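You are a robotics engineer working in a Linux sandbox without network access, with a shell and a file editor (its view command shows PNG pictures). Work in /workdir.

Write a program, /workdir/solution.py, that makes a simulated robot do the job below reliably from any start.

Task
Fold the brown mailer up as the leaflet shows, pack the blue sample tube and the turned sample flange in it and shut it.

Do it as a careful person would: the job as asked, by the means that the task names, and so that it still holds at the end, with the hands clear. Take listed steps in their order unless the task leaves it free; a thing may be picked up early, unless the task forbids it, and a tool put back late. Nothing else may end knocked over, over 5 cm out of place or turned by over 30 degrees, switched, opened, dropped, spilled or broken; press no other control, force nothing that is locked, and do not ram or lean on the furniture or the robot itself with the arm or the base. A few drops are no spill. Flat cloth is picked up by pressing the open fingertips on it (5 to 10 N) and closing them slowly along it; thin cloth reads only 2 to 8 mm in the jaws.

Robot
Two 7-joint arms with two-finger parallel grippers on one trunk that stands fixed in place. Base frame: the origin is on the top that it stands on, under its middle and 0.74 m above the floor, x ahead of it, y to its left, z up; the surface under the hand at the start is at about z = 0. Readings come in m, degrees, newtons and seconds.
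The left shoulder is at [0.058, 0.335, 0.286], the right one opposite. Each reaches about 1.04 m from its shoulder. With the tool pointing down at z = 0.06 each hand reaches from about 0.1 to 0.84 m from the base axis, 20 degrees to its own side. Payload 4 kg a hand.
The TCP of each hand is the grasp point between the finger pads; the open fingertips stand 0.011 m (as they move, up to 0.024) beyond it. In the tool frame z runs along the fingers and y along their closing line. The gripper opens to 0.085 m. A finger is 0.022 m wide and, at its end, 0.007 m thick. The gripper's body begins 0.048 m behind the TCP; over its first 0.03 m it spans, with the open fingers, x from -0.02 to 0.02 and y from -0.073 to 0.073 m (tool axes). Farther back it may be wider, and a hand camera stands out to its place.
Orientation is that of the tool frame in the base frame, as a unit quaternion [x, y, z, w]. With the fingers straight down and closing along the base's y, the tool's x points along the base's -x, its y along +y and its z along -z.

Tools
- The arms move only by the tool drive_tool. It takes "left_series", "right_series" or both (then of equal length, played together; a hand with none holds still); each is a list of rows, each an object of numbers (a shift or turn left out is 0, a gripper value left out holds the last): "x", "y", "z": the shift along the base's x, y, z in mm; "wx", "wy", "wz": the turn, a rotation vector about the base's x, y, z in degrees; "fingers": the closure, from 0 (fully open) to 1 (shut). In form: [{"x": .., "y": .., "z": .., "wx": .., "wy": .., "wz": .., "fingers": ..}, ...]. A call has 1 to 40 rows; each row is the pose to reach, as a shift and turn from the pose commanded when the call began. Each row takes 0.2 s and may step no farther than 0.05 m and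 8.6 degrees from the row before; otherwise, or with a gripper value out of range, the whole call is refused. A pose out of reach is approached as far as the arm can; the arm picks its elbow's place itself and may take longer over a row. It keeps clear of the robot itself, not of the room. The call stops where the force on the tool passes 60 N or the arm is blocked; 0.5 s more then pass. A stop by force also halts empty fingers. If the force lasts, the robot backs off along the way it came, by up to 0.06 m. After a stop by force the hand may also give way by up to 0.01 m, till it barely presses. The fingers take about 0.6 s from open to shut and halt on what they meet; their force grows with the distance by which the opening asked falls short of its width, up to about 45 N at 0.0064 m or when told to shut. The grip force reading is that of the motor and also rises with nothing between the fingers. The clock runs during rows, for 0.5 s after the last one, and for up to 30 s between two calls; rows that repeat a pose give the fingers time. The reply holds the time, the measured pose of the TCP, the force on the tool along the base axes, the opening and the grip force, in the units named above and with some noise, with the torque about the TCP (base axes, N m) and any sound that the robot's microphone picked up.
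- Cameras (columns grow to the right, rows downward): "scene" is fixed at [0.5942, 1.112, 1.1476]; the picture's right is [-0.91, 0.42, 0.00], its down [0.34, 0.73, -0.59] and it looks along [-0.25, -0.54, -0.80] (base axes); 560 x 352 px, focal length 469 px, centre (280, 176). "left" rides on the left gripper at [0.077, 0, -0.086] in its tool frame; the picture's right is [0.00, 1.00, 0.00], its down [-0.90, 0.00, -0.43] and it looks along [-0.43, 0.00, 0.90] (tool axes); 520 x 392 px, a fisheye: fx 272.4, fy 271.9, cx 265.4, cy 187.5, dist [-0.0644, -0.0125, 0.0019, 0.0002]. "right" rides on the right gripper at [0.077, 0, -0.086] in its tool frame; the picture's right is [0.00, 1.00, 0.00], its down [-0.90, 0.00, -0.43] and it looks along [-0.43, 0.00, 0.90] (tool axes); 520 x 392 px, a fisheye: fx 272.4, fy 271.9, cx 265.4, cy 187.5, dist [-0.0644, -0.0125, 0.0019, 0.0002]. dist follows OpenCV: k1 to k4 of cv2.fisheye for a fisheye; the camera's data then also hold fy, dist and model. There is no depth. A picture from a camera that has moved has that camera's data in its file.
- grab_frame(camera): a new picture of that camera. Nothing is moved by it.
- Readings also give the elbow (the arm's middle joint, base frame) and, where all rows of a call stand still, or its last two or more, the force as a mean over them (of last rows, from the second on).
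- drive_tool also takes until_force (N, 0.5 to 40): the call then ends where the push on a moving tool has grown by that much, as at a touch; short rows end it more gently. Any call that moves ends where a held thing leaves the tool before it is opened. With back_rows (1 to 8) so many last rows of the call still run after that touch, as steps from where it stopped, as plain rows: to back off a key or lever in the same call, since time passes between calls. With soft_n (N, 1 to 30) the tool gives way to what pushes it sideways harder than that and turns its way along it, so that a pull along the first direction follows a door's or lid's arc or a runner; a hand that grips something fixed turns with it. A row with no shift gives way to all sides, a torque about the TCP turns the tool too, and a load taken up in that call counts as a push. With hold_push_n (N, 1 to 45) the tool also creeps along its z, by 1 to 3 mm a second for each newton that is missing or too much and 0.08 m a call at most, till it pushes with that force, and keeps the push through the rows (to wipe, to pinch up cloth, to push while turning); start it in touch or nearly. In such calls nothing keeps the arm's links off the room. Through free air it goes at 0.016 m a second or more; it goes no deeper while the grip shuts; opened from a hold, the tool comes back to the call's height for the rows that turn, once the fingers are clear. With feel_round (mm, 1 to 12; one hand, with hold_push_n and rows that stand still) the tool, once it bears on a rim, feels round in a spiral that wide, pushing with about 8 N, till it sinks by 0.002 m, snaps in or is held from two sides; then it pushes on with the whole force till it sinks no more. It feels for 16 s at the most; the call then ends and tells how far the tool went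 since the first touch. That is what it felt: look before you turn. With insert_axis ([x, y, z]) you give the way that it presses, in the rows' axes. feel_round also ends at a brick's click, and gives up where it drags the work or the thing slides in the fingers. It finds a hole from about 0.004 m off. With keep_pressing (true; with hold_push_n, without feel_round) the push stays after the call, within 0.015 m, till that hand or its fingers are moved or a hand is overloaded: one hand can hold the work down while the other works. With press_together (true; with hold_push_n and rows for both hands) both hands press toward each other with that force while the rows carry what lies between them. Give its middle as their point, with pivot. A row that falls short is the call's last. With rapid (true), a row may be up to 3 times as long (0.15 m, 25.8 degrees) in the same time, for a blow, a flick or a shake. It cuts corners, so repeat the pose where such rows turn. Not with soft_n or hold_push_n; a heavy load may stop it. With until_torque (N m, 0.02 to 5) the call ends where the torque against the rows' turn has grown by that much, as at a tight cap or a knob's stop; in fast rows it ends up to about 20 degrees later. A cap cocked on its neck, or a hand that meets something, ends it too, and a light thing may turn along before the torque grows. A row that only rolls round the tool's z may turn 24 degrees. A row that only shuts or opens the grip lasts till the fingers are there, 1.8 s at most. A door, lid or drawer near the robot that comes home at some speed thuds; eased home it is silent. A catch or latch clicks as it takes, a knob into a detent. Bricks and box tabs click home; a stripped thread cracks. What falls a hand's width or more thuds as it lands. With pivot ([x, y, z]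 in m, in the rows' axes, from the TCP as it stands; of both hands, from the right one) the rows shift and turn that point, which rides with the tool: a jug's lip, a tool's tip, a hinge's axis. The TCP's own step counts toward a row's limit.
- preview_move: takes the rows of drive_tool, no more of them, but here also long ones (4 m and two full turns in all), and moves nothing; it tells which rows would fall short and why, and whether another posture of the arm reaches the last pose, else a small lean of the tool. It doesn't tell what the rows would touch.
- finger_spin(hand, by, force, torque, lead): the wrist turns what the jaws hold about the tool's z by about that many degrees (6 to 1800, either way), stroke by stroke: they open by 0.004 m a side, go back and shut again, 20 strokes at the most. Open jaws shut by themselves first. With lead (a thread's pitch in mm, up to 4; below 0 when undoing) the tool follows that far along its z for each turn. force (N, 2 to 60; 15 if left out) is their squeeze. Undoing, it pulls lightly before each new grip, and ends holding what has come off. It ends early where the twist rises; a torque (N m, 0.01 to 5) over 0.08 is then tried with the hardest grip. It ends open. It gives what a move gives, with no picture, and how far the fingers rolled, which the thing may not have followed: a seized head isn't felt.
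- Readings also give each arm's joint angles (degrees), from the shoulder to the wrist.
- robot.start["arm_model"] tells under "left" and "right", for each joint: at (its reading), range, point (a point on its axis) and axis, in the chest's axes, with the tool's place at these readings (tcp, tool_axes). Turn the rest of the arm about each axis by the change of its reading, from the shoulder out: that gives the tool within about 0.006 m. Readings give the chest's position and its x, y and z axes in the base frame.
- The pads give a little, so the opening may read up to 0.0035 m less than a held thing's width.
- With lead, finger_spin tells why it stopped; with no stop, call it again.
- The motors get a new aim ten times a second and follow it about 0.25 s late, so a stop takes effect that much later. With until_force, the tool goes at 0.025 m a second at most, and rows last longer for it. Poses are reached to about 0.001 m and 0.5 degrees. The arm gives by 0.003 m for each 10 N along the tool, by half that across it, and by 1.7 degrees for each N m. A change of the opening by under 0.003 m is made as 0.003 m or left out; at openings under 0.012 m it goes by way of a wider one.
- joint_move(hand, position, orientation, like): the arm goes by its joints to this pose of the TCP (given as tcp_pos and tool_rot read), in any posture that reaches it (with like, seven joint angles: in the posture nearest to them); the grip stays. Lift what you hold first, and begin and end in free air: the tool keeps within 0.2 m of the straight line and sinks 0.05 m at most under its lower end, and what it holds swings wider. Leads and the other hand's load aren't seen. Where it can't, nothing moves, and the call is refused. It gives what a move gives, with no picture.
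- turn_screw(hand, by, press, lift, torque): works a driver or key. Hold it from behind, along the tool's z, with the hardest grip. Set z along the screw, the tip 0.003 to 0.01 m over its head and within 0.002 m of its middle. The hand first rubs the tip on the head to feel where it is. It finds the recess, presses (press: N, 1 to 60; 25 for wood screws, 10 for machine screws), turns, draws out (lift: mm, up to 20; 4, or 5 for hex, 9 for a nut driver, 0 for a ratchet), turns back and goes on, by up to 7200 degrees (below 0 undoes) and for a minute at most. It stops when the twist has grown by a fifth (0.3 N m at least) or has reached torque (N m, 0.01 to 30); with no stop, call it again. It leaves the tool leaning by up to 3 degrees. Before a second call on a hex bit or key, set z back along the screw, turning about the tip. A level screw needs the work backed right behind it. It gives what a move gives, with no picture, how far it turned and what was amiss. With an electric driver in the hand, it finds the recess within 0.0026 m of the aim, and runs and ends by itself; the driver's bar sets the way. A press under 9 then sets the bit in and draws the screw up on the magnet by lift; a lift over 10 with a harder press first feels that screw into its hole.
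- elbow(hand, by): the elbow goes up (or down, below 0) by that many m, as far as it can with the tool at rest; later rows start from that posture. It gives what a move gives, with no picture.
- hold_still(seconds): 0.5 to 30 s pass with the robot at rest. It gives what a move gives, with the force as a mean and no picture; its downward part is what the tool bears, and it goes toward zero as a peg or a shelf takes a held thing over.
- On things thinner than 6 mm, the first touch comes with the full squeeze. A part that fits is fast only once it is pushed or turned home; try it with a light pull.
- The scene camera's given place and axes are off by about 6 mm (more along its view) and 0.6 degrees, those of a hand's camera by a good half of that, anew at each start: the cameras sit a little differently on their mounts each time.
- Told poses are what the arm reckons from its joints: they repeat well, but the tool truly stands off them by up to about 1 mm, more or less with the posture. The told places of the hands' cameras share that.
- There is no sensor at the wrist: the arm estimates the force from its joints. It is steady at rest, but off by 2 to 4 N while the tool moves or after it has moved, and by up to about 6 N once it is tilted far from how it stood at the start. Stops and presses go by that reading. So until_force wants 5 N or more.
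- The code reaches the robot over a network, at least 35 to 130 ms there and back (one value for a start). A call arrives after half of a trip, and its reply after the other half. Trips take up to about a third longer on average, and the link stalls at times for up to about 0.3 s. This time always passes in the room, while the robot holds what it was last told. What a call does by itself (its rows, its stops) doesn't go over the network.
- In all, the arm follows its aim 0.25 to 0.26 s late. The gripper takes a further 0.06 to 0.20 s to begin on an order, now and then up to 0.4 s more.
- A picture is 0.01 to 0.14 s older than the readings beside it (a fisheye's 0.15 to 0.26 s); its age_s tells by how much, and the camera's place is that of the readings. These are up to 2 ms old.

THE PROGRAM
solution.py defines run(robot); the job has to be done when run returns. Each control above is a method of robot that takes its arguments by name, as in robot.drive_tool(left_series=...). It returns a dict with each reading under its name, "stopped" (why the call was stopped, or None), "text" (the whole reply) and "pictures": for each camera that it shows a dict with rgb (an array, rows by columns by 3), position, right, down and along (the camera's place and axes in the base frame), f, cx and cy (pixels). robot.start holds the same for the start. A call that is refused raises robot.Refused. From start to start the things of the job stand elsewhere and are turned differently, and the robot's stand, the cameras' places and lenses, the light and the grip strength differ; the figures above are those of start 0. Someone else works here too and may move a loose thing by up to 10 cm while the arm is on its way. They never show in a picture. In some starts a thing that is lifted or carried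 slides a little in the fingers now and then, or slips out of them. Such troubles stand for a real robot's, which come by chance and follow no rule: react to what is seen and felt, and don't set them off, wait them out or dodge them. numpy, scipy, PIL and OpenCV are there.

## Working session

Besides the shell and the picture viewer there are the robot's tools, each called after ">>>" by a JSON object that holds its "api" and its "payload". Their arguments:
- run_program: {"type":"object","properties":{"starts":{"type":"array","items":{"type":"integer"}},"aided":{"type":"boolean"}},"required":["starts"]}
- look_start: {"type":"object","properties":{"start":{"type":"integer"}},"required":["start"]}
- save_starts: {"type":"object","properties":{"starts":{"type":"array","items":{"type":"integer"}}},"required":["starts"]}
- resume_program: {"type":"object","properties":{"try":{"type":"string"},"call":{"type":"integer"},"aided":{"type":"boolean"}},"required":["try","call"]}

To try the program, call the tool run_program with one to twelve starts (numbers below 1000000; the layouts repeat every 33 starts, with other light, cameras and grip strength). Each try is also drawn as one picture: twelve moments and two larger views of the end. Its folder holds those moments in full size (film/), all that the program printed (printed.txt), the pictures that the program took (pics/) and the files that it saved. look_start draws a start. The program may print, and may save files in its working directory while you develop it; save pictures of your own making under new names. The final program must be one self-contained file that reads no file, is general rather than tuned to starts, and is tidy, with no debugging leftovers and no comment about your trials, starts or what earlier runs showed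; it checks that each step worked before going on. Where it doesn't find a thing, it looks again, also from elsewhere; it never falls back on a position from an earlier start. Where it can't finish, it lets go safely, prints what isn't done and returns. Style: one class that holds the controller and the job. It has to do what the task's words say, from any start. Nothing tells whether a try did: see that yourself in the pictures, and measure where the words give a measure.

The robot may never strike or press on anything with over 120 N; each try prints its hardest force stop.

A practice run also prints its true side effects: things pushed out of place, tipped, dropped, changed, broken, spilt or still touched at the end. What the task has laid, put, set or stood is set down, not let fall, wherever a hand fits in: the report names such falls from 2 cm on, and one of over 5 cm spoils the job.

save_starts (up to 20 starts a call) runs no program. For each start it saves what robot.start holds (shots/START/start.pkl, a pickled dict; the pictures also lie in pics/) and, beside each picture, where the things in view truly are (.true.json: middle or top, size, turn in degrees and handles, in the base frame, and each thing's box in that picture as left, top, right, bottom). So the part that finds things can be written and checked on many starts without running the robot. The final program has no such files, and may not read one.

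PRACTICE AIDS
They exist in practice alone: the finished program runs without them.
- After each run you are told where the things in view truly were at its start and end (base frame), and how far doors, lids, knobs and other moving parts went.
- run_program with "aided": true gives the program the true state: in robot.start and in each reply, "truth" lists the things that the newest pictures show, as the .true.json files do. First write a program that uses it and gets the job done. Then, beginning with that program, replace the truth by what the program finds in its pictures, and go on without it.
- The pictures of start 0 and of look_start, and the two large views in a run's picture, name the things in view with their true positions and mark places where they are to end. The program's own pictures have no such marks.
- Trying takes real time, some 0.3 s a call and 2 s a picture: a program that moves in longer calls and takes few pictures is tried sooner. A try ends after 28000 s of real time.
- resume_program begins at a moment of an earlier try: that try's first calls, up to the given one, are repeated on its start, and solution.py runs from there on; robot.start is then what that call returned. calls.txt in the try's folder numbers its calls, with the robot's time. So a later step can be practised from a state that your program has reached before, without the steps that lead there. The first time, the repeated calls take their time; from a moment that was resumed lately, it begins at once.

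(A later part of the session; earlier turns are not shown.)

```bash
cd /workdir && cat src/f_items.py src/j_job.py src/z_run.py; cat dev.py; cat xw.py
```

```text
    # ---- The things to pack

    @staticmethod
    def item_grip(name, lean):
        """The key, in a thing's own frame, at which the fingers hold it across its middle."""
        rot = attitude((1, 0), (lean, 0))
        return Key(np.array([-0.18 * lean, 0, 2 + 11 * abs(rot[2, 0])]), rot, ITEM_WIDTHS[name], 10)

    def grip_slack(self, hand, name, key, poses, spare):
        """Slack for holding a thing at many poses, with the fingers some mm wider than it.

        A thing may lie close to the trunk, so the safety margin round the hand may be used up for it.
        """
        position, rot = tool_pose(poses, key)
        positions = position + np.array([0.0, 0.07])[:, None, None] * UP
        rots = np.array([rot, rot])
        _, slack, balls, radii = self.reach(hand, positions, rots, key.gap + spare)
        shoulder = ball_gap(balls[..., 8:, :], radii[8:], self.shoulder[OTHER[hand]][None], np.array([0.07]))
        return np.minimum.reduce([self.joints(hand, positions, rots)[1], shoulder,
                                  np.maximum(slack, 0.0075 + slack / 4)]).min(0)

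    def open_slack(self, name, key, poses, spare):
        """Clearance of the open hand at a thing from the standing card and from the other thing."""
        position, rot = tool_pose(poses, key)
        centres, radii = hand_balls(key.gap + spare)
        balls = position[:, None] + centres @ np.swapaxes(rot, -1, -2)
        return (self.near_distance(name, balls) - radii).min(-1) + 0.008

    def near_distance(self, name, points):
        """Distance of points from the standing card and from the thing that is not the named one."""
        cloud = np.vstack([placed(self.pose, card_points(self.shape, 6)), 9 * UP])
        others = {other: pose for other, pose in self.items.items() if other != name}
        return np.minimum(cKDTree(cloud[cloud[:, 2] > 0.008]).query(points)[0], self.item_distance(points, others))

    def best_transfer(self, name, targets, costs):
        """(hand, key, pose as gripped, target) for taking a thing to one of some poses, or None."""
        turns = np.arange(0, 360, 180 if name == "tube" else 10)
        starts = self.items[name] + np.outer(np.radians(turns), UP)
        best = (np.inf, None)
        for lean in (0, 8, -8, 16, -16, 25, -25, 33, -33, 42, -42, 50, -50):
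            key = self.item_grip(name, lean)
            room = self.open_slack(name, key, starts, SPARE)
            target_room = self.open_slack(name, key, targets, 8)
            for hand in HANDS:
                first = self.risk(np.minimum(self.grip_slack(hand, name, key, starts, SPARE), 2 * room + 0.008))
                last = self.risk(np.minimum(self.grip_slack(hand, name, key, targets, 8), 2 * target_room)) + costs
                cost = first.min() + last.min() + 0.5 * abs(lean)
                if cost < best[0]:
                    best = (cost, (hand, key, starts[first.argmin()], targets[last.argmin()]))
        return best[1]

    def transfer(self, name, hand, key, start, target):
        """Pick a thing up and set it down at a pose."""
        spare = key._replace(gap=key.gap + SPARE)
        self.approach(hand, [raised(spare, 70), spare], start[None], start)
        if self.has_moved(name, start, self.grab(hand)):
            self.refind(name, start)
            raise Failed(f"the {name} is not where it was")
        self.travel(hand, *tool_pose(start, raised(spare, 35)), spare.gap)
        position, rot = tool_pose(start, key)
        if not self.move(hand, *tool_pose(start, raised(spare, 4)), until_force=GUARD):
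            raise Failed(f"the {hand} hand lands on something")
        self.drive({hand: [(*tool_pose(start, spare), spare.gap, 0.01), (position, rot, key.gap + 4, 0.006)]})
        self.move(hand, gap=key.gap - 8)
        half, radius = ITEM_SIZES[name]
        body = np.outer(np.linspace(-half, half, 5), [1, 0, 0]) + 0.01 * UP
        self.load = hand, (placed(start, body) - position) @ rot, np.full(5, radius)
        del self.items[name]
        try:
            self.move(hand, position + 0.012 * UP, pace=0.006)
            self.check_load(hand, name)
            self.move(hand, position + self.headroom(start) / 1000 * UP, pace=0.02)
            self.set_down(hand, name, key, target)
        except Failed:
            if not self.attempt_return(hand, name, key, start):
                self.load, self.items[name] = None, np.r_[self.aim[hand][0][:2], start[2]]
                self.back_off()
                self.refind(name, self.items[name])
            raise

    def attempt_return(self, hand, name, key, pose):
        """Put a thing that is still in the fingers back where it was; False if it is not."""
        try:
            self.check_load(hand, name)
            self.set_down(hand, name, key, pose)
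            return True
        except Failed:
            return False

    def check_load(self, hand, name):
        if abs(self.opening(hand) - ITEM_WIDTHS[name] + 1) > 5:
            raise Failed(f"the {name} is not in the fingers")

    def in_mailer(self, pose):
        return (np.abs(local(self.pose, pose * [1, 1, 0])[:2]) < [0.09, 0.055]).all()

    def headroom(self, pose):
        """How many mm a thing is lifted over a pose before it is carried."""
        return 85 if self.in_mailer(pose) else 30

    def set_down(self, hand, name, key, target):
        position, rot = tool_pose(target, key)
        position = position + self.in_mailer(target) * CARD / 1000 * UP
        self.approach(hand, [raised(key._replace(gap=self.gap[hand]), self.headroom(target)), key], target[None], target)
        self.check_load(hand, name)
        if self.in_mailer(target):
            self.glance(hand)
        if not self.move(hand, position + 0.012 * UP, pace=0.015, until_force=GUARD):
            self.move(hand, position + self.headroom(target) / 1000 * UP, pace=0.015)
            raise Failed(f"the {name} lands on something")
        self.check_load(hand, name)
        self.move(hand, position - 0.0015 * UP, pace=0.004)
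        self.items[name], self.load = target, None
        self.move(hand, gap=key.gap + 8)
        self.move(hand, self.aim[hand][0] + 0.09 * UP, pace=0.02)
        self.move(hand, gap=OPEN)
        self.refind(name, target)

    def free_spots(self, name, swept):
        """Poses on the table where a thing can wait, and the cost of each: less away from the mailer's way."""
        spots = self.grid.reshape(*GRID, 3)[:, :, ::3].reshape(-1, 3)
        middles = spots * [1, 1, 0]
        others = {other: pose for other, pose in self.items.items() if other != name}
        reach = sum(ITEM_SIZES[name])
        room = np.minimum.reduce([self.table_margin(middles), self.room_distance(middles) - 0.02,
                                  self.trunk_distance(middles) - 0.03, self.item_distance(middles, others) - 0.03]) - reach
        nearness = np.full(len(spots), np.inf)
        for poses, footprint in [(self.pose[None], self.footprint([self.shape]))] + swept:
            cloud = np.vstack(placed(poses, np.pad(footprint.data[::3], ((0, 0), (0, 1)))))
            distance = cKDTree(cloud).query(middles, distance_upper_bound=0.2)[0] - reach
            room = np.minimum(room, distance - 0.01) if nearness[0] == np.inf else room
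            nearness = np.minimum(nearness, np.minimum(distance, 0.2))
        good = (room > 0.03) & (nearness > min(0.04, nearness[room > 0.03].max(initial=0) - 0.01))
        costs = (60 * np.linalg.norm(spots[:, :2] - self.items[name][:2], axis=1)
                 + 400 * np.maximum(0.12 - nearness, 0) + 400 * np.maximum(0.08 - room, 0))
        return spots[good], costs[good]

    def put_aside(self, name, swept):
        """Set a thing down on a free spot of the table that the mailer will not come near."""
        choice = self.best_transfer(name, *self.free_spots(name, swept))
        if choice is None:
            raise Failed(f"no hand can take the {name} out of the way")
        self.transfer(name, *choice)

    def put_in(self, name):
        """Lay the tube aslant in one half of the mailer, or the flange beside it. A thing that no hand
        can take there is first laid where the other hand reaches it."""
        if name == "tube":
            places = np.array([(0.028 * side, 0, np.radians(slant + flip))
                               for side in (1, -1) for slant in (35, -35) for flip in (0, 180)])
        else:
            places = lattice((0.032, 0.024, 0), (0.004, 0.004, 1))
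            places = np.vstack([places + np.pi / 2 * UP, places - np.pi / 2 * UP])
        targets = composed(self.pose, places)
        half, radius = ITEM_SIZES[name]
        room = self.near_distance(name, placed(targets, np.outer([-half, 0, half], [1, 0, 0]) + 0.01 * UP)).min(-1) - radius
        choice = self.best_transfer(name, targets, self.risk(3 * room + 0.003))
        if choice is None:
            spots, costs = self.free_spots(name, [])
            choice = self.best_transfer(name, spots, costs + 400 * np.linalg.norm(spots[:, :2] - self.pose[:2], axis=1))
        if choice is None:
            raise Failed(f"no hand can take the {name} to the mailer")
        self.transfer(name, *choice)
    # ---- The job

    def fold_makers(self):
        """For each fold, in the leaflet's order: a function from the mailer's shape to the fold."""
        wall = self.wall_grips((-40, -65))
        return [self.front_fold, self.handle_fold, self.back_fold,
                *(partial(self.ear_fold, side=side, sign=sign) for sign in (-1, 1) for side in (1, -1)),
                partial(self.side_fold, side=-1, holds=self.holds([(45, -5), (62, -5)], 45)),
                partial(self.lock_fold, side=-1),
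                partial(self.side_fold, side=1, holds=wall), partial(self.lock_fold, side=1, holds=wall),
                partial(self.wing_fold, side=1), partial(self.wing_fold, side=-1), self.tuck_fold, self.lid_fold]

    def make_fold(self, index, maker):
        """Do a fold, again if need be, till its tabs have clicked and the cameras show that it holds."""
        self.clicks = 0
        for attempt in range(7):
            fold = maker(self.shape)
            self.attempt(self.perform, fold, *self.bring(index, fold))
            self.locate(fold.least)
            if all(self.shape[name] > least for name, least in fold.least.items()) and (self.clicks >= fold.tabs or attempt > 1):
                self.shunned = []
                return
            self.shunned.append(self.pose)
            print(f"The {fold.name} is not folded yet.")
        raise Failed(f"the {fold.name} does not stay folded")

    def pack(self, name):
        """Put a thing into the mailer, again if need be, till it has been set down there."""
        for attempt in range(8):
            done = self.attempt(self.put_in, name)
            before, inside = self.pose, [item for item, pose in self.items.items() if self.in_mailer(pose)]
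            self.locate()
            for item in inside * int(apart(self.pose, before) > 0.005):
                place = np.r_[local(before, self.items[item] * [1, 1, 0])[:2], self.items[item][2] - before[2]]
                self.refind(item, composed(self.pose, place))
            if self.in_mailer(self.items[name]) and (done or attempt > 2):
                return
        raise Failed(f"the {name} cannot be put into the mailer")

    def work(self):
        makers, folds = self.fold_makers(), []
        for maker in makers:
            folds.append(maker(folds[-1].shapes[-1] if folds else self.shape))
        self.undone = [fold.name for fold in folds[:-1]] + list(ITEM_SIZES) + [folds[-1].name]
        self.survey()
        self.chart(folds)
        for index, maker in enumerate(makers[:-1]):
            self.make_fold(index, maker)
            self.undone.pop(0)
        self.bring(len(folds) - 1, self.lid_fold(self.shape))
        for name in ITEM_SIZES:
            self.pack(name)
            self.undone.pop(0)
        self.items = {}
        self.make_fold(len(folds) - 1, self.lid_fold)

    def run(self):
        try:
            self.work()
            print("The mailer is folded, packed and shut.")
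        except Failed as trouble:
            print(f"Giving up: {trouble}. Not done: {', '.join(self.undone)}.")
            self.back_off()
def run(robot):
    MailerJob(robot).run()
import pickle, time
np.set_printoptions(precision=3,suppress=True,linewidth=200)
SHORT={'front wall':'front','back wall':'back','lid':'lid','tuck flap':'tuck','left front ear':'front ear-','right front ear':'front ear+','left back ear':'back ear-','right back ear':'back ear+','left outer wall':'outer-','left wall top':'top-','left inner wall':'inner-','right outer wall':'outer+','right wall top':'top+','right inner wall':'inner+','left lid wing':'wing-','right lid wing':'wing+'}
ABBR=lambda k:''.join(w[0] for w in k.rstrip('+-').split())+(k[-1] if k[-1] in '+-' else '') if k not in('tuck','lid') else k
L=lambda v:','.join(str(int(x)) for x in np.round(v))
class Dev(MailerJob):
    def __init__(s,robot,table=(0.35,-0.05,0.)):
        if 'arm_model' not in robot.start:
            robot.start['arm_model']=ARM_MODEL
        if 'pictures' not in robot.start or not all(h in robot.start['pictures'] for h in HANDS):
            robot.start['pictures']={h:robot.grab_frame(camera=h)['pictures'][h] for h in HANDS}
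        super().__init__(robot); s.th={}; s.note(robot.start); s.table=np.array(table); s.ncall=0; s.trace=False; s.said=[]
        for h in HANDS: s.gap[h]=min(OPEN,max(0,s.opening(h)))
    def note(s,rep):
        for t in rep.get('truth') or []: s.th[t['name']]=t
    def call(s,control,**kw):
        r=super().call(control,**kw); s.note(r); s.ncall+=1
        with open('log.txt','a') as f:
            f.write(f"{s.ncall} {control} t{r['clock']} {[ (k,len(v)) for k,v in kw.items() if k.endswith('series')]} stop={r['stopped']}\n")
            for h in HANDS:
                if (h+'_series' in kw or h==s.holder) and 'brown mailer' in s.th:
                    P=s.tpose('brown mailer'); p,R=s.measured(h); B=spin(P[2])
                    f.write(f"    {h[0]} tip {L(local(P,p+R[:,2]*tip_reach(max(0,s.opening(h)))/1000)*1000)} z{L(R[:,2]@B*100)} F{L(s.force(h)@B)} op{s.opening(h):.1f} ff{r[h+'_finger_force']:.0f} q{L(r[h+'_joint angles'])}\n")
            if 'brown mailer' in s.th: f.write('    '+s.state()+'\n')
        extra=[l for l in r['text'].splitlines() if any(w in l.lower() for w in('click','thud','sound','crack','stopped')) and 'stops so far' not in l and 'held thing left' not in l]
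        if extra: s.log('   !!',' | '.join(extra)[:160])
        return r
    def tpose(s,n): t=s.th[n]; return np.array([*t['centre'][:2],np.radians(t['yaw'])])
    def angles(s): return {v:s.th['brown mailer '+k]['now'] for k,v in SHORT.items() if 'brown mailer '+k in s.th}
    def sync(s):
        s.pose=s.tpose('brown mailer')
        if 'leaflet' in s.th: s.leaflet=s.tpose('leaflet')
    def state(s):
        m=s.th['brown mailer']
        return f"[{m['centre'][0]:.3f} {m['centre'][1]:.3f} {m['centre'][2]:.3f} {m['yaw']} t{m.get('tilt')}] "+' '.join(f"{ABBR(k)}={v:.0f}" for k,v in s.angles().items() if abs(v)>=2 or k[:3] in('out','top','inn') and s.trace)
    def tip(s,h):
        p,R=s.measured(h); return local(s.tpose('brown mailer'),p+R[:,2]*tip_reach(max(0,s.opening(h)))/1000)*1000
    def say(s,h,txt=''):
        now=s.state().split(); new=[w for w in now if w not in s.said]; s.said=now
        s.log('     ',txt,L(s.tip(h)),'op%.0f/%.0f'%(s.opening(h),s.reading[h+'_finger_force']),'F',L(s.force(h)@spin(s.pose[2])),'H%.0f'%s.force(OTHER[h])[2],' '.join(new))
    def snap(s,cam='scene'):
        r=s.robot.grab_frame(camera=cam); s.note(r); s.ncall+=1; return r['pictures'][cam]
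ARM_MODEL={'left': {'at': [7.13, 23.69, -30.42, 92.24, 12.74, 67.53, 139.65], 'range': [[-175.0, 175.0], [-126.0, 126.0], [-175.0, 175.0], [2.0, 145.0], [-175.0, 175.0], [-117.0, 117.0], [-175.0, 175.0]], 'point': [[0.06, 0.33, -0.1283], [0.0607, 0.3353, 0.0], [0.1453, 0.3312, 0.1927], [0.2256, 0.3156, 0.3866], [0.3688, 0.1859, 0.3083], [0.4434, 0.1224, 0.2678], [0.4433, 0.1223, 0.1004]], 'axis': [[0.0, 0.0, -1.0], [0.1241, 0.9923, 0.0], [0.3987, -0.0499, 0.9157], [0.5671, 0.7981, -0.2034], [0.7046, -0.598, -0.382], [0.6472, 0.7623, 0.0003], [0.0004, 0.0001, -1.0]], 'slides': [False, False, False, False, False, False, False], 'tcp': [0.4434, 0.1223, -0.0417], 'tool_axes': [[-1.0, -0.0004, -0.0004], [-0.0004, 1.0, 0.0001], [0.0004, 0.0001, -1.0]]}, 'right': {'at': [121.11, -31.62, 74.22, 100.91, 30.32, 88.72, 129.78], 'range': [[-175.0, 175.0], [-126.0, 126.0], [-175.0, 175.0], [2.0, 145.0], [-175.0, 175.0], [-117.0, 117.0], [-175.0, 175.0]], 'point': [[0.06, -0.33, -0.1283], [0.0646, -0.3272, 0.0], [0.1271, -0.4184, 0.1792], [0.1799, -0.5092, 0.3616], [0.3091, -0.3456, 0.3604], [0.3768, -0.2641, 0.3581], [0.3768, -0.2639, 0.1907]], 'axis': [[0.0, 0.0, 1.0], [-0.8561, -0.5167, 0.0], [-0.2709, 0.4488, -0.8516], [-0.6563, 0.5611, 0.5045], [-0.6402, -0.7679, 0.0212], [-0.7681, 0.6403, -0.0003], [-0.001, -0.0007, 1.0]], 'slides': [False, False, False, False, False, False, False], 'tcp': [0.377, -0.2638, 0.0486], 'tool_axes': [[-1.0, 0.0006, -0.001], [0.0006, 1.0, 0.0007], [0.001, 0.0007, -1.0]]}}
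def _setup(s,i,holding=None):
    s.table=np.array(TABLES[i%33]); s.clutter=np.maximum(np.linalg.norm(TABLE_CELLS-[0.19,0.56,0],axis=-1)-0.04,0)
    s.leaflet=np.array(LEAFLETS[i%33]); s.snap('scene'); s.items={k:s.tpose(n) for k,n in NAMES.items() if n in s.th}
    s.sync(); s.shape.update(s.angles())
Dev.setup=_setup
TABLES=[[0.384, 0.224, -0.775], [0.347, -0.153, 0.003], [0.355, 0.032, -0.012], [0.343, -0.255, 0.017], [0.338, 0.147, -0.014], [0.377, 0.157, -0.768], [0.432, 0.217, -0.79], [0.352, 0.185, -0.024], [0.443, 0.211, -0.775], [0.428, 0.195, -0.785], [0.427, 0.218, -0.773], [0.305, 0.095, 0.017], [0.411, 0.207, -0.797], [0.29, 0.185, 0.0], [0.372, 0.174, -0.789], [0.352, -0.155, 0.002], [0.348, -0.056, -0.002], [0.361, 0.05, 0.0], [0.342, 0.145, -0.799], [0.365, 0.131, -0.778], [0.357, -0.06, -0.002], [0.354, 0.238, -0.001], [0.347, 0.203, -0.795], [0.305, 0.288, -0.003], [0.349, 0.159, -0.008], [0.369, 0.257, -0.856], [0.35, 0.045, -0.001], [0.43, 0.207, -0.774], [0.351, 0.141, -0.779], [0.338, 0.17, 0.0], [0.37, 0.219, -0.792], [0.355, 0.2, -0.78], [0.425, 0.201, -0.785]]
LEAFLETS=[[0.466, 0.038, -2.478], [0.565, -0.238, -1.71], [0.585, 0.046, -1.571], [0.544, -0.367, -1.553], [0.519, 0.226, -1.414], [0.455, 0.012, -2.513], [0.573, 0.048, -2.478], [0.557, 0.105, -1.745], [0.522, 0.038, -2.548], [0.474, 0.02, -2.601], [0.638, 0.164, -2.094], [0.481, 0.181, -1.466], [0.603, 0.093, -2.269], [0.528, 0.255, -1.588], [0.554, 0.056, -2.531], [0.544, -0.269, -1.658], [0.524, -0.037, -1.518], [0.554, -0.062, -1.763], [0.531, 0.041, -2.391], [0.42, -0.088, -2.321], [0.579, -0.062, -1.518], [0.569, 0.25, -1.571], [0.471, 0.03, -2.234], [0.485, 0.178, -1.484], [0.569, 0.15, -1.571], [0.52, 0.047, -2.356], [0.581, 0.068, -1.553], [0.593, 0.103, -2.234], [0.585, 0.055, -2.391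], [0.583, 0.262, -1.518], [0.634, 0.189, -2.409], [0.495, 0.041, -2.304], [0.595, 0.081, -2.217]]
def _locate(s,creases=()):
    s.tag='locate %d '%s.ncall+','.join(creases); old=s.pose.copy(); n0=s.nview
    try: MailerJob.locate(s,creases)
    finally:
        s.tag=None; F=s.fitted
        if 'brown mailer' in s.th:
            P=s.tpose('brown mailer'); T=s.angles(); D=lambda d:L(np.r_[d[:2]@spin(old[2])[:2,:2]*1000,np.degrees(wrap(d[2]))])
            bad=' '.join(f"{ABBR(k)}={s.shape[k]:.0f}/{T[k]:.0f}" for k in T if abs(s.shape[k]-T[k])>(4 if k in('front','back','lid') else 12))
            s.log('  at',D(P-old),s.changes(),'| err',D(s.pose-P),bad,f"sh{F.share:.2f} v{n0+1}-{s.nview}")
        else: s.log('  at',s.pose,' '.join(f"{ABBR(k)}={v:.0f}" for k,v in s.shape.items() if v),f"sh{F.share:.2f} v{n0+1}-{s.nview}")
Dev.locate=_locate
def _fit(s,*a): s.fitted=MailerJob.fit(s,*a); return s.fitted
Dev.fit=_fit; Dev.nview=0
def _log(s,*a):
    with open('steps.txt','a') as f: print(s.ncall,f"t{s.reading['clock']:.0f}",*a,file=f)
Dev.log=_log
def _changes(s):
    a=s.angles(); old=s.__dict__.setdefault('told',{}); new={k:v for k,v in a.items() if abs(v-old.get(k,0))>=4}; old.update(new)
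    return ' '.join(f"{ABBR(k)}={v:.0f}" for k,v in new.items())
Dev.changes=_changes
def _glance(s,hand):
    s.tag='glance'
    try: MailerJob.glance(s,hand)
    finally: s.tag=None
Dev.glance=_glance
def _stroke(s,hand,keys):
    if not s.trace or len(keys)<3 or 'brown mailer' not in s.th: return MailerJob.stroke(s,hand,keys)
    n=[0]
    def one(h,position=None,rot=None,gap=None,*a,**o):
        ok=MailerJob.move(s,h,position,rot,gap,*a,**o)
        if rot is not None:
            n[0]+=1; s.say(h,f"k{n[0]}{np.round(local(s.pose,position+rot[:,2]*tip_reach(gap)/1000)*1000).astype(int).tolist()}".replace(' ',''))
        return ok
    s.move=one
    try: MailerJob.stroke(s,hand,keys)
    finally: del s.move
Dev.stroke=_stroke
NAMES={'tube':'blue sample tube','flange':'turned sample flange'}
def _refind(s,name,near,views=()):
    s.tag='refind '+name
    try: MailerJob.refind(s,name,near,views)
    finally: s.tag=None
    if NAMES[name] in s.th:
        d=s.items[name]-s.tpose(NAMES[name]); s.log('  refind',name,s.items[name],'err',L(np.r_[d[:2]*1000,np.degrees(wrap(2*d[2]))/2*(name=='tube')]))
    else: s.log('  refind',name,s.items[name])
Dev.refind=_refind
def _push(s,h,k,i,w,t): s.log('push' if i is not None else 'rub',h,L(k.tip),len(w),w[-1]); return MailerJob.push(s,h,k,i,w,t)
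def _lead(s,w): s.log('lead',w[-1]); return MailerJob.lead(s,w)
def _transfer(s,n,h,k,a,t): s.log('transfer',n,h,L(k.rot[:,2]*100),a,t); return MailerJob.transfer(s,n,h,k,a,t)
def _perform(s,f,w,k,h):
    s.log(f.name.upper(),w,s.pose,'slack %.3f'%s.fold_slack(f,s.pose[None])[0][0],'k',L(k[0].tip),'hold',L(h.tip),L(h.rot[:,0]*100),L(h.rot[:,2]*100)); return MailerJob.perform(s,f,w,k,h)
Dev.push,Dev.lead,Dev.transfer,Dev.perform=_push,_lead,_transfer,_perform
def _attempt(s,action,*a):
    try: action(*a); return True
    except Failed as e:
        s.log('TROUBLE',e,s.reading['stopped']); s.back_off(); return False
Dev.attempt=_attempt
def _view(s,camera,picture):
    n=s.__dict__['nview']=s.__dict__.get('nview',0)+1
    rec={'camera':camera,'picture':{**picture,'rgb':cv2.imencode('.png',picture['rgb'])[1]},'reading':{k:v for k,v in s.reading.items() if k not in('pictures','truth','text','arm_model')},'gap':dict(s.gap),'truth':dict(s.th),'tag':s.__dict__.get('tag'),'pose':s.pose,'shape':dict(s.shape),'call':s.ncall,'items':dict(s.items)}
    pickle.dump(rec,open(f'view{n:03d}.pkl','wb'))
    return MailerJob.view(s,camera,picture)
Dev.view=_view
def _grab(s,camera): return s.view(camera,s.snap(camera))
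Dev.grab=_grab
def run(robot):
    j=Dev(robot); j.tag='survey'; j.trace=True; st=lambda:j.state() if 'brown mailer' in j.th else ''
    try: j.work(); j.log('DONE',st())
    except Failed as e: j.log('FAILED',e,st()); j.back_off()
    except Exception: j.log('CRASH',traceback.format_exc())
```

```bash
cd /workdir && cat src/g_see.py src/h_find.py src/i_fit.py
```

```text
    # ---- Pictures

    def robot_balls(self, hands=HANDS):
        """Spheres that cover arms, their load, their columns and the mast."""
        posts = [(x, y, z, 0.058) for x, y, top in self.shoulder.values() for z in np.linspace(0.03, top + 0.03, 9)]
        posts += [(-0.015, 0, z, 0.035) for z in np.arange(0.1, 0.4, 0.03)] + [(0.005, 0, z, 0.06) for z in (0.03, 0.08)]
        arms = [self.present_balls(hand) for hand in hands]
        if self.load is not None:
            position, rot = self.measured(self.load[0])
            arms.append((position + self.load[1] @ rot.T, self.load[2]))
        return (np.vstack([centres for centres, _ in arms] + [np.array(posts)[:, :3]]),
                np.concatenate([radii + 0.006 for _, radii in arms] + [np.array(posts)[:, 3]]))

    def view(self, camera, picture):
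        """A picture with maps of what its pixels look like: 1 for yes, -1 for no, 0 where the robot is in the way.

        Colours count relative to the table's dark mat, which takes out the camera's cast and gain.
        Beyond the mat, the brown of the card says little, since the floor may have it too.
        """
        view = self.remounted({**picture, "camera": camera, "told": told_place(picture)}, self.mounts)
        directions = rays(view, 4)
        sights = directions @ view["axes"].T
        seen = ~hidden(view["position"], sights, *self.robot_balls()) & (directions[..., 2] > 0.5)
        behind = view["position"] + sights * view["position"][2] / np.maximum(-sights[..., 2:], 1e-3)
        over_mat = seen if self.table is None else self.table_margin(behind) > 0.02
        seen, over_mat = (cv2.resize(part.astype(np.float32), view["rgb"].shape[1::-1]) > 0.9 for part in (seen, over_mat))
        colour = cv2.GaussianBlur(view["rgb"].astype(np.float32), (0, 0), 0.7) + 2
        warmth, light = np.log(colour[..., 0] / colour[..., 2]), np.log(colour.mean(-1))
        ahead = np.zeros_like(seen)
        pixels = project(view, lattice((0.3, 0.5, 0), (0.004, 0.004, 1)) + [0.3, 0.1, 0])
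        ahead[tuple(np.clip(pixels[:, ::-1], 0, np.array(seen.shape) - 1).astype(int).T)] = True
        ahead &= seen
        dark = ahead & (light < np.percentile(light[ahead], 25) + 0.3)
        warmth -= self.casts.setdefault(camera, np.median(warmth[dark]))
        neutral = seen & (np.abs(warmth) < 0.15)
        light -= np.percentile(light[neutral & ahead if (neutral & ahead).sum() > 300 else neutral], 35)
        mat = np.minimum((0.2 - np.abs(warmth)) / 0.06, (0.55 - np.abs(light + 0.1)) / 0.12)
        relief = cv2.morphologyEx(cv2.GaussianBlur(light, (0, 0), 0.9), cv2.MORPH_GRADIENT, np.ones((5, 5)))
        card = np.minimum((warmth - 0.34) / 0.08, (light + 0.9) / 0.2)
        maps = {"mat": mat, "plain": np.minimum(mat, (0.2 - relief) / 0.05), "card": card,
                "mailer": np.where(over_mat, card, np.minimum(card, 0.2)),
                "ground": np.maximum(mat, card), "blue": (-0.35 - warmth) / 0.15,
                "pale": np.minimum((light - 0.4) / 0.15, (0.3 - np.abs(warmth)) / 0.08)}
        return {**view, "seen": seen.astype(np.float32), "colour": np.moveaxis(colour, -1, 0),
                **{kind: np.clip(maps[kind], -1, 1) * seen for kind in maps}}

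    @staticmethod
    def remounted(view, mounts):
        """The view with its camera shifted and turned in its own axes from where it is told to be."""
        (position, axes), mount = view["told"], mounts[view["camera"]]
        return {**view, "position": position + axes @ mount[:3] / 1000, "axes": axes @ turn(mount[3:6], 1)}

    def grab(self, camera):
        return self.view(camera, self.robot.grab_frame(camera=camera)["pictures"][camera])

    def look(self, points, earlier=(), hands=HANDS):
        """A view from where a hand's camera shows some points best, and not as earlier views did.

        It comes in a list, which is empty if no camera can show them.
        """
        points = points[np.linspace(0, len(points) - 1, min(len(points), 70)).astype(int)]
        targets = [points.mean(0)] + list(points[self.random.choice(len(points), 5 * (np.ptp(points[:, :2], axis=0).max() > 0.7))])
        rots = np.array([attitude(heading(roll), lean * heading(side)) for roll in range(0, 360, 30)
                         for lean in (0, 20, 35) for side in range(0, 360, 45 if lean else 360)])
        options = {}
        for hand in hands:
            offset, axes = self.eye[hand]
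            gaze = rots @ axes @ GAZE
            places = np.vstack([target - distance * gaze for target in targets for distance in (0.24, 0.32, 0.42, 0.52)])
            turned = np.resize(rots, (len(places), 3, 3))
            costs = self.travel_costs(hand, places - turned @ offset, turned)
            places, turned, costs = (part[np.isfinite(costs)] for part in (places, turned, costs))
            sight = points - places[:, None]
            x, y, z = np.moveaxis(sight @ turned @ axes, -1, 0)
            shown = (np.abs(x) < z) & (y > -0.65 * z) & (y < 0.07 * z)
            for part in np.array_split(np.arange(len(places)), 1 + len(places) // 500):
                shown[part] &= ~hidden(places[part], unit(sight[part]), *self.robot_balls([OTHER[hand]]))
            gain = (shown / (0.3 + np.linalg.norm(sight, axis=-1))).mean(-1)
            for view in earlier:
                alike = np.einsum("nij,ij->n", turned @ axes, view["axes"]) / 3
                gain *= (1 - 0.6 * np.exp(8 * (turned @ axes @ GAZE @ (view["axes"] @ GAZE) - 1))) * (
                    1 - 0.3 * np.maximum(alike, 0) * (view["camera"] == hand))
            costs[gain < 0.02] = np.inf
            options[hand] = (places - turned @ offset, turned, 0.05 * costs - np.log(gain + 1e-3))
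        for hand in sorted(options, key=lambda hand: options[hand][2].min(initial=np.inf)):
            if self.travel_to_best(hand, *options[hand], OPEN):
                return [self.grab(hand)]
        return []

    # ---- Finding things

    @staticmethod
    def evidence(views, kind, points):
        """How much points look like a kind of surface in the views that show them, from -1 to 1."""
        total = count = 0.0
        for view in views:
            pixels = project(view, points)
            total, count = total + sampled(view[kind], pixels), count + sampled(view["seen"], pixels)
        return total / np.maximum(count, 1)

    def search(self, views, template, middle, spans, step, rounds=3):
        """The pose near a middle at which a template of (kind, points, weight) fits best, and its score."""
        size = max(np.linalg.norm(points[:, :2], axis=1).max() for _, points, _ in template)
        spans = np.array(spans, float)
        for _ in range(rounds):
            steps = np.array([step, step, step / size])
            poses = composed(np.array(middle, float), lattice(spans, steps))
            low, high = poses[:, :2].min(0) - size - step, poses[:, :2].max(0) + size + step
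            scores = np.zeros(len(poses))
            for kind, points, weight in template:
                if len(poses) < 1000:
                    scores += weight * self.evidence(views, kind, placed(poses, points)).mean(-1)
                    continue
                levels, layer = np.unique(np.round(points[:, 2] / step), return_inverse=True)
                x, y, z = np.meshgrid(*map(np.arange, low, high, (step / 2, step / 2)), levels * step, indexing="ij")
                field = self.evidence(views, kind, np.stack([x, y, z], axis=-1))
                for part in np.array_split(np.arange(len(poses)), 1 + len(poses) // 4000):
                    cells = ((placed(poses[part], points)[..., :2] - low) / (step / 2) + 0.5).astype(int)
                    scores[part] += weight * field[cells[..., 0], cells[..., 1], layer].mean(-1)
            middle, spans, step = poses[scores.argmax()], np.minimum(spans, 1.3 * steps), step / 2.5
        return middle, scores.max() / sum(abs(weight) for _, _, weight in template)

    def find_table(self, views):
        """The table's dark top stands out from the floor along its near edge and at its ends."""
        def edge(outset):
            points = box_rim(0.4 + outset, 0.7 + outset, 0, 0.04)
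            return points[points[:, 0] < 0.1]
        template = [("mat", np.vstack([edge(-0.01), edge(-0.04)]), 1), ("mat", np.vstack([edge(0.01), edge(0.04)]), -1),
                    ("mat", lattice((0.3, 0.6, 0), (0.1, 0.1, 1)), 0.3)]
        return self.search(views, template, (0.35, 0.05, 0), (0.3, 0.5, np.radians(70)), 0.03, 4)

    def find_leaflet(self, views):
        """The leaflet leans on a stand on the far half of the table and has a pale margin."""
        def on_sheet(grow):
            along, up, _ = box_rim(0.21 + grow, 0.1485 + grow, 0, 0.025).T
            return np.column_stack([along, 0.453 * (up + 0.1485) - 0.0965, np.maximum(0.891 * (up + 0.1485), 0)])
        beside = on_sheet(0.014)
        template = [("pale", on_sheet(-0.007), 1), ("pale", beside[beside[:, 2] < 0.12], -0.7)]
        return self.search(views, template, composed(self.table, np.array([0.2, 0, -np.pi / 2])),
                           (0.45, 0.16, np.radians(30)), 0.014)

    def find_mailer(self, views, near=None):
        """Search all the table for the flat blank, or the mailer in its present shape round a pose."""
        points = card_points(self.shape, 24)
        template = [("card", points, 1)]
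        if near is not None:
            return self.search(views, template, near, (0.13, 0.13, np.radians(45)), 0.014)
        rim = card_points({}, 15, filled=False) * [1.1, 1.1, 1] - [0, 0.008, 0]
        rim = rim[cKDTree(card_points({}, 6)).query(rim)[0] > 0.01]
        return self.search(views, template + [("card", rim, -0.5)], self.table, (0.4, 0.66, np.pi), 0.025, 4)

    def find_item(self, views, name, near=None, span=0.13):
        """Search for the tube, blue with a white label, or the shiny flange with its dark bore."""
        if name == "tube":
            ends = lattice((0.003, 0.006, 0), (0.003, 0.003, 1)) + [0.05, 0, 0.018]
            template = [("blue", np.vstack([ends, ends * [-1, 1, 1]]), 1),
                        ("pale", lattice((0.03, 0.003, 0), (0.005, 0.003, 1)) + 0.019 * UP, 0.7),
                        ("ground", box_rim(0.054, 0.008, 0.017, 0.005), -0.7), ("ground", box_rim(0.062, 0.018, 0.01, 0.008), 0.7)]
        else:
            template = [("pale", np.vstack([circle(0.0235, 0.012), circle(0.019, 0.012), circle(0.011, 0.018)]), 1),
                        ("pale", circle(0.006, 0.018), -0.3), ("pale", circle(0.028, 0.012), -0.5),
                        ("ground", circle(0.024, 0.012), -0.5), ("ground", np.vstack([circle(0.03, 0.012), circle(0.036, 0.012)]), 0.7)]
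        turns = np.pi / 2 * (name == "tube")
        if near is None:
            return self.search(views, template, self.table, (0.39, 0.69, turns), 0.008)
        return self.search(views, template, near, (span, span, turns), 0.005)
    def survey(self):
        """Look at all of the table, calibrate the cameras on the blank and find everything."""
        views = [self.view(camera, picture) for camera, picture in self.robot.start["pictures"].items()]
        self.table = self.find_table(views)[0]
        self.leaflet = self.find_leaflet(views)[0]
        for hand in HANDS:
            self.move(hand, np.maximum(self.aim[hand][0], [-9, -9, 0.33]))
            self.straighten(hand)
        cells = placed(self.table, lattice((0.3, 0.66, 0), (0.03, 0.03, 1)))
        cells = cells[(self.room_distance(cells) > 0.02) & (self.trunk_distance(cells) > 0.03)]
        for _ in range(5):
            unseen = cells[~self.shown(views, cells, 0.003)]
            if len(unseen) > 0.03 * len(cells):
                views += self.look(unseen)
        views.append(self.grab("scene"))
        self.table = self.find_table(views)[0]
        self.leaflet = self.find_leaflet(views)[0]
        self.pose, score = self.find_mailer(views)
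        if score < 0.4:
            raise Failed("the mailer is not to be found")
        close = []
        for hand in HANDS * 3:
            close += self.look(placed(self.pose, card_points({}, 20, filled=False)), close, [hand])
        close.append(self.grab("scene"))
        self.pose = self.fit(close, self.find_mailer(close, self.pose)[0], self.shape, {}).pose
        views = [self.remounted(view, self.mounts) for view in views + close]
        self.leaflet = self.find_leaflet(views)[0]
        for name in ITEM_SIZES:
            self.refind(name, self.find_item(views, name)[0])
        self.map_clutter(views)

    @staticmethod
    def shown(views, points, grain):
        """Which points some view shows with pixels no coarser than a length."""
        return np.any([(sampled(view["seen"], project(view, points)) > 0.9)
                       & (np.linalg.norm(points - view["position"], axis=-1) < grain * view["f"]) for view in views], axis=0)

    def map_clutter(self, views):
        """Keep away from wherever no view shows the bare mat, unless it is something known that is there."""
        points = placed(self.table, TABLE_CELLS)
        bare = np.max([sampled(view["plain"], project(view, points)) * self.shown([view], points, 0.0035)
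                       for view in views], axis=0) > 0.2
        known = np.minimum.reduce([
            cKDTree(placed(self.pose, card_points({}, 8))).query(points)[0], self.item_distance(points),
            self.room_distance(points), self.trunk_distance(points) - 0.04, self.table_margin(points) - 0.01]) < 0.03
        blobs, _ = ndimage.label(ndimage.binary_closing(~bare & ~known))
        taken = (blobs > 0) & (np.bincount(blobs.ravel())[blobs] > 3)
        if taken.any():
            self.clutter = ndimage.distance_transform_edt(~taken) / 100

    def refind(self, name, near, views=()):
        """Measure a thing that should be near a pose from close by; look further and further till it is found.

        One that has been laid into the mailer and shows nowhere else is hidden in there.
        """
        views, laid = list(views), near
        for span in (0.03, 0.03, 0.13, 0.13, None, None, None, None):
            if views:
                pose, score = self.find_item(views, name, near if span else None, span)
                near = pose if score > 0.4 else near
                if score > 0.5 and self.shown(views, pose[None] * [1, 1, 0], 0.0017)[0]:
                    self.items[name] = pose
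                    return
            around = placed(near, lattice((span or 0.3, span or 0.3, 0), [(span or 0.3) / 4] * 3))
            views += self.look(around[self.table_margin(around) > -0.03], views)
        if name not in self.items or not self.in_mailer(laid):
            raise Failed(f"the {name} is not to be found")
        self.items[name] = laid

    def has_moved(self, name, pose, view):
        """Whether a view fails to show a thing to pack where it is thought to be."""
        found, score = self.find_item([view], name, pose, 0.03)
        error = found - pose
        error[2] = wrap(2 * error[2]) / 2 * (name == "tube")
        return score < 0.3 or np.linalg.norm(error * [1, 1, 0.05]) > 0.011

    def glance(self, hand):
        """Make sure, with a hand's camera, that the mailer has not been moved. A doubt that a closer look
        has cleared is not raised again."""
        views = [self.grab(hand)]
        pose, _, score = self.align(views, self.pose, self.shape)
        if (apart(pose, self.pose) > 0.012 and score - self.likeness(views, self.pose, self.shape) > 2000
                and (self.alarm is None or apart(self.alarm, self.pose) > 0.008)):
            self.alarm = self.pose
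            raise Failed("the mailer is not where it was")

    def measure(self, views, pose, shapes):
        """Fit the mailer near a pose to some views. It may have any of some shapes, most likely the first."""
        worked = [name for name in FOLDED if np.ptp([shape[name] for shape in shapes]) > 8]
        pose, shape, _ = max((self.align(views, pose, shape) for shape in shapes),
                             key=lambda found: found[2] + 150 * (found[1] == shapes[0]))
        pose, shape, _ = self.align(views, pose, shape, worked)
        return self.fit(views, pose, shape, {name: 15 if name in worked else 3 for name in FOLDED
                                             if name in worked or shape[name]})

    def locate(self, creases=()):
        """Measure the mailer's pose and shape, with a close look at some creases. Where the model does not
        fit the views, search round about and look again."""
        shapes, views, self.other_shapes = [self.shape, *self.other_shapes], [], []
        for least in (0.8, 0.75, 0.65, 0.5):
            for _ in range(1 if views else 2):
                views += self.look(placed(self.pose, card_points(shapes[0], 20, filled=False)), views)
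            if creases:
                frames = panel_frames(shapes[0])
                views += self.look(placed(self.pose, np.vstack([
                    panel_points(name, 15, False) @ frames[name][0].T + frames[name][1] for name in creases]) / 1000), views)
            views.append(self.grab("scene"))
            found = self.measure(views, self.pose, shapes)
            if found.share < least:
                other = self.measure(views, self.find_mailer(views, self.pose)[0], shapes)
                found = max(found, other, key=lambda fit: fit.share)
            if found.share > 0.5:
                self.pose, self.shape = found.pose, found.shape
                if found.share >= least and found.doubt < 3:
                    return
        raise Failed("the mailer cannot be made out")
    # ---- Measuring the mailer

    @staticmethod
    def rims(pose, shape):
        """World points round all panels, on the card's two faces."""
        frames = panel_frames(shape)
        return placed(pose, np.concatenate(
            [RIMS[name] @ frames[name][0].T + frames[name][1] for name in PANELS], axis=1) / 1000)

    @staticmethod
    def cover(view, pixels, scale=1):
        """The part of a picture that panels cover whose rims lie at some pixels."""
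        mask = np.zeros(np.multiply(view["seen"].shape, scale), np.uint8)
        corners = np.round(((pixels + 0.5) * scale - 0.5) * 16).astype(np.int32)
        for rim in np.split(corners, RIM_ENDS[:-1], axis=1):
            for face in (*rim, rim.sum(0) // 2):
                cv2.fillPoly(mask, [face], 1, shift=4)
        return mask

    def contour(self, view, rims, reach):
        """Match the outline of the model with the edge of the card in a view, within some pixels.

        Returns the (face, index) of the rim points, their normals, where along those the edge is, and
        how many points were tried.
        """
        pixels = project(view, rims)
        middle = pixels.mean(0)
        normals = unit((middle[RIM_NEXT] - middle[RIM_LAST]) @ [[0, 1], [-1, 0]] + 1e-9)
        mask = self.cover(view, pixels, 3)
        found = []
        for normal in (normals, -normals):
            face = ((pixels[1] - pixels[0]) * normal).sum(-1) > 0
            outer = pixels[face.astype(int), np.arange(len(face))]
            line = outer[:, None] + np.array([-1.0, 0.8, 2.0, 3.5])[:, None] * normal[:, None]
            good = (((sampled(mask, line * 3 + 1) > 0) == [True, False, False, False]).all(-1)
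                    & (sampled(view["seen"], line) > 0.9).all(-1) & RIM_SMOOTH)
            found.append((face[good].astype(int), np.flatnonzero(good), normal[good], outer[good]))
        face, index, normal, outer = map(np.concatenate, zip(*found))
        steps = np.arange(-reach - 3, reach + 3.1, 0.5)
        line = outer[:, None] + steps[:, None] * normal[:, None]
        card = sampled(view["card"], line)
        change = np.linalg.norm([np.gradient(sampled(layer, line), axis=1) for layer in view["colour"]], axis=0)
        fits = np.minimum(card[:, :-12], -card[:, 12:]) > 0.2
        peak = (fits * change[:, 6:-6] * np.exp(-(steps[6:-6] / reach) ** 2)).argmax(-1) + 6
        rows, window = np.arange(len(peak))[:, None], peak[:, None] + np.arange(-3, 4)
        offset = (change[rows, window] ** 2 * steps[window]).sum(-1) / ((change[rows, window] ** 2).sum(-1) + 1e-9)
        good = fits.any(-1)
        return (face[good], index[good]), normal[good], ((outer * normal).sum(-1) + offset)[good], len(good)

    def likeness(self, views, pose, shape):
        """How many pixels of card the model covers in some views, less those of other things."""
        rims = self.rims(pose, shape)
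        return sum(float((view["mailer"] * self.cover(view, project(view, rims))).sum()) for view in views)

    def align(self, views, pose, shape, creases=()):
        """Shift the model and bend some creases, in ever smaller steps, as long as it covers the card better."""
        best = self.likeness(views, pose, shape)
        for size in (12, 6, 3):
            for _ in range(8):
                before = best
                for step in (size, -size):
                    for shift, bent in [(axis, None) for axis in np.diag([0.001, 0.001, 0.005])] + [(np.zeros(3), name) for name in creases]:
                        trial = composed(pose, step * shift), {**shape, **({bent: shape[bent] + 2 * step} if bent else {})}
                        score = self.likeness(views, *trial)
                        if score > best + 12 * size:
                            best, (pose, shape) = score, trial
                if best == before:
                    break
        return pose, shape, best

    def fit(self, views, pose, shape, spreads):
        """Fit the mailer's pose and crease angles, each within its spread, to its outline in some views.

        The mounts of the cameras are fitted along, and each view may be off by a pixel or so of its own.
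        """
        start = np.concatenate([pose * 1000, [shape[name] for name in spreads], *self.mounts.values(), np.zeros(2 * len(views))])
        cuts = np.cumsum([3, len(spreads), len(self.mount_spread)])
        prior = linalg.block_diag(np.diag(np.r_[50, 50, 200, list(spreads.values())] ** -2.0),
                                  np.linalg.inv(self.mount_spread), np.eye(2 * len(views)) / 0.6 ** 2)

        def unpack(values):
            place, angles, mounts, shifts = np.split(values, cuts)
            return (place / 1000, {**shape, **dict(zip(spreads, angles))},
                    dict(zip(self.mounts, mounts.reshape(3, -1))), shifts.reshape(-1, 2))

        def misses(values):
            *state, mounts, shifts = unpack(values)
            rims = self.rims(*state)
            return np.concatenate([
                ((project(self.remounted(view, mounts), rims[index]) + shift) * normal).sum(-1) + mounts[view["camera"]][6] - edge
                for view, shift, (index, normal, edge, _) in zip(views, shifts, matches)])

        values = start.copy()
        for reach in (14, 10, 7, 5, 4, 3, 3):
            *state, mounts, _ = unpack(values)
            matches = [self.contour(self.remounted(view, mounts), self.rims(*state), reach) for view in views]
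            miss = misses(values)
            slopes = np.column_stack([(misses(values + 0.1 * step) - miss) / 0.1 for step in np.eye(len(values))])
            step = np.zeros(len(values))
            for _ in range(4):
                weight = 0.5 / (1 + ((miss + slopes @ step) / (0.25 * reach)) ** 2)
                spread = np.linalg.inv(slopes.T * weight @ slopes + prior)
                step = spread @ (prior @ (start - values) - slopes.T @ (weight * miss))
            values += step
        pose, shape, mounts, _ = unpack(values)
        share = (np.abs(misses(values)) < 1.5).sum() / (1 + sum(match[3] for match in matches))
        if share > 0.85:
            self.mounts, self.mount_spread = mounts, spread[cuts[1]:cuts[2], cuts[1]:cuts[2]]
        doubt = np.sqrt(np.diag(spread))
        return Fit(pose, shape, share, np.linalg.norm(doubt[:3] * [1, 1, 0.15]), dict(zip(spreads, doubt[3:])))
```

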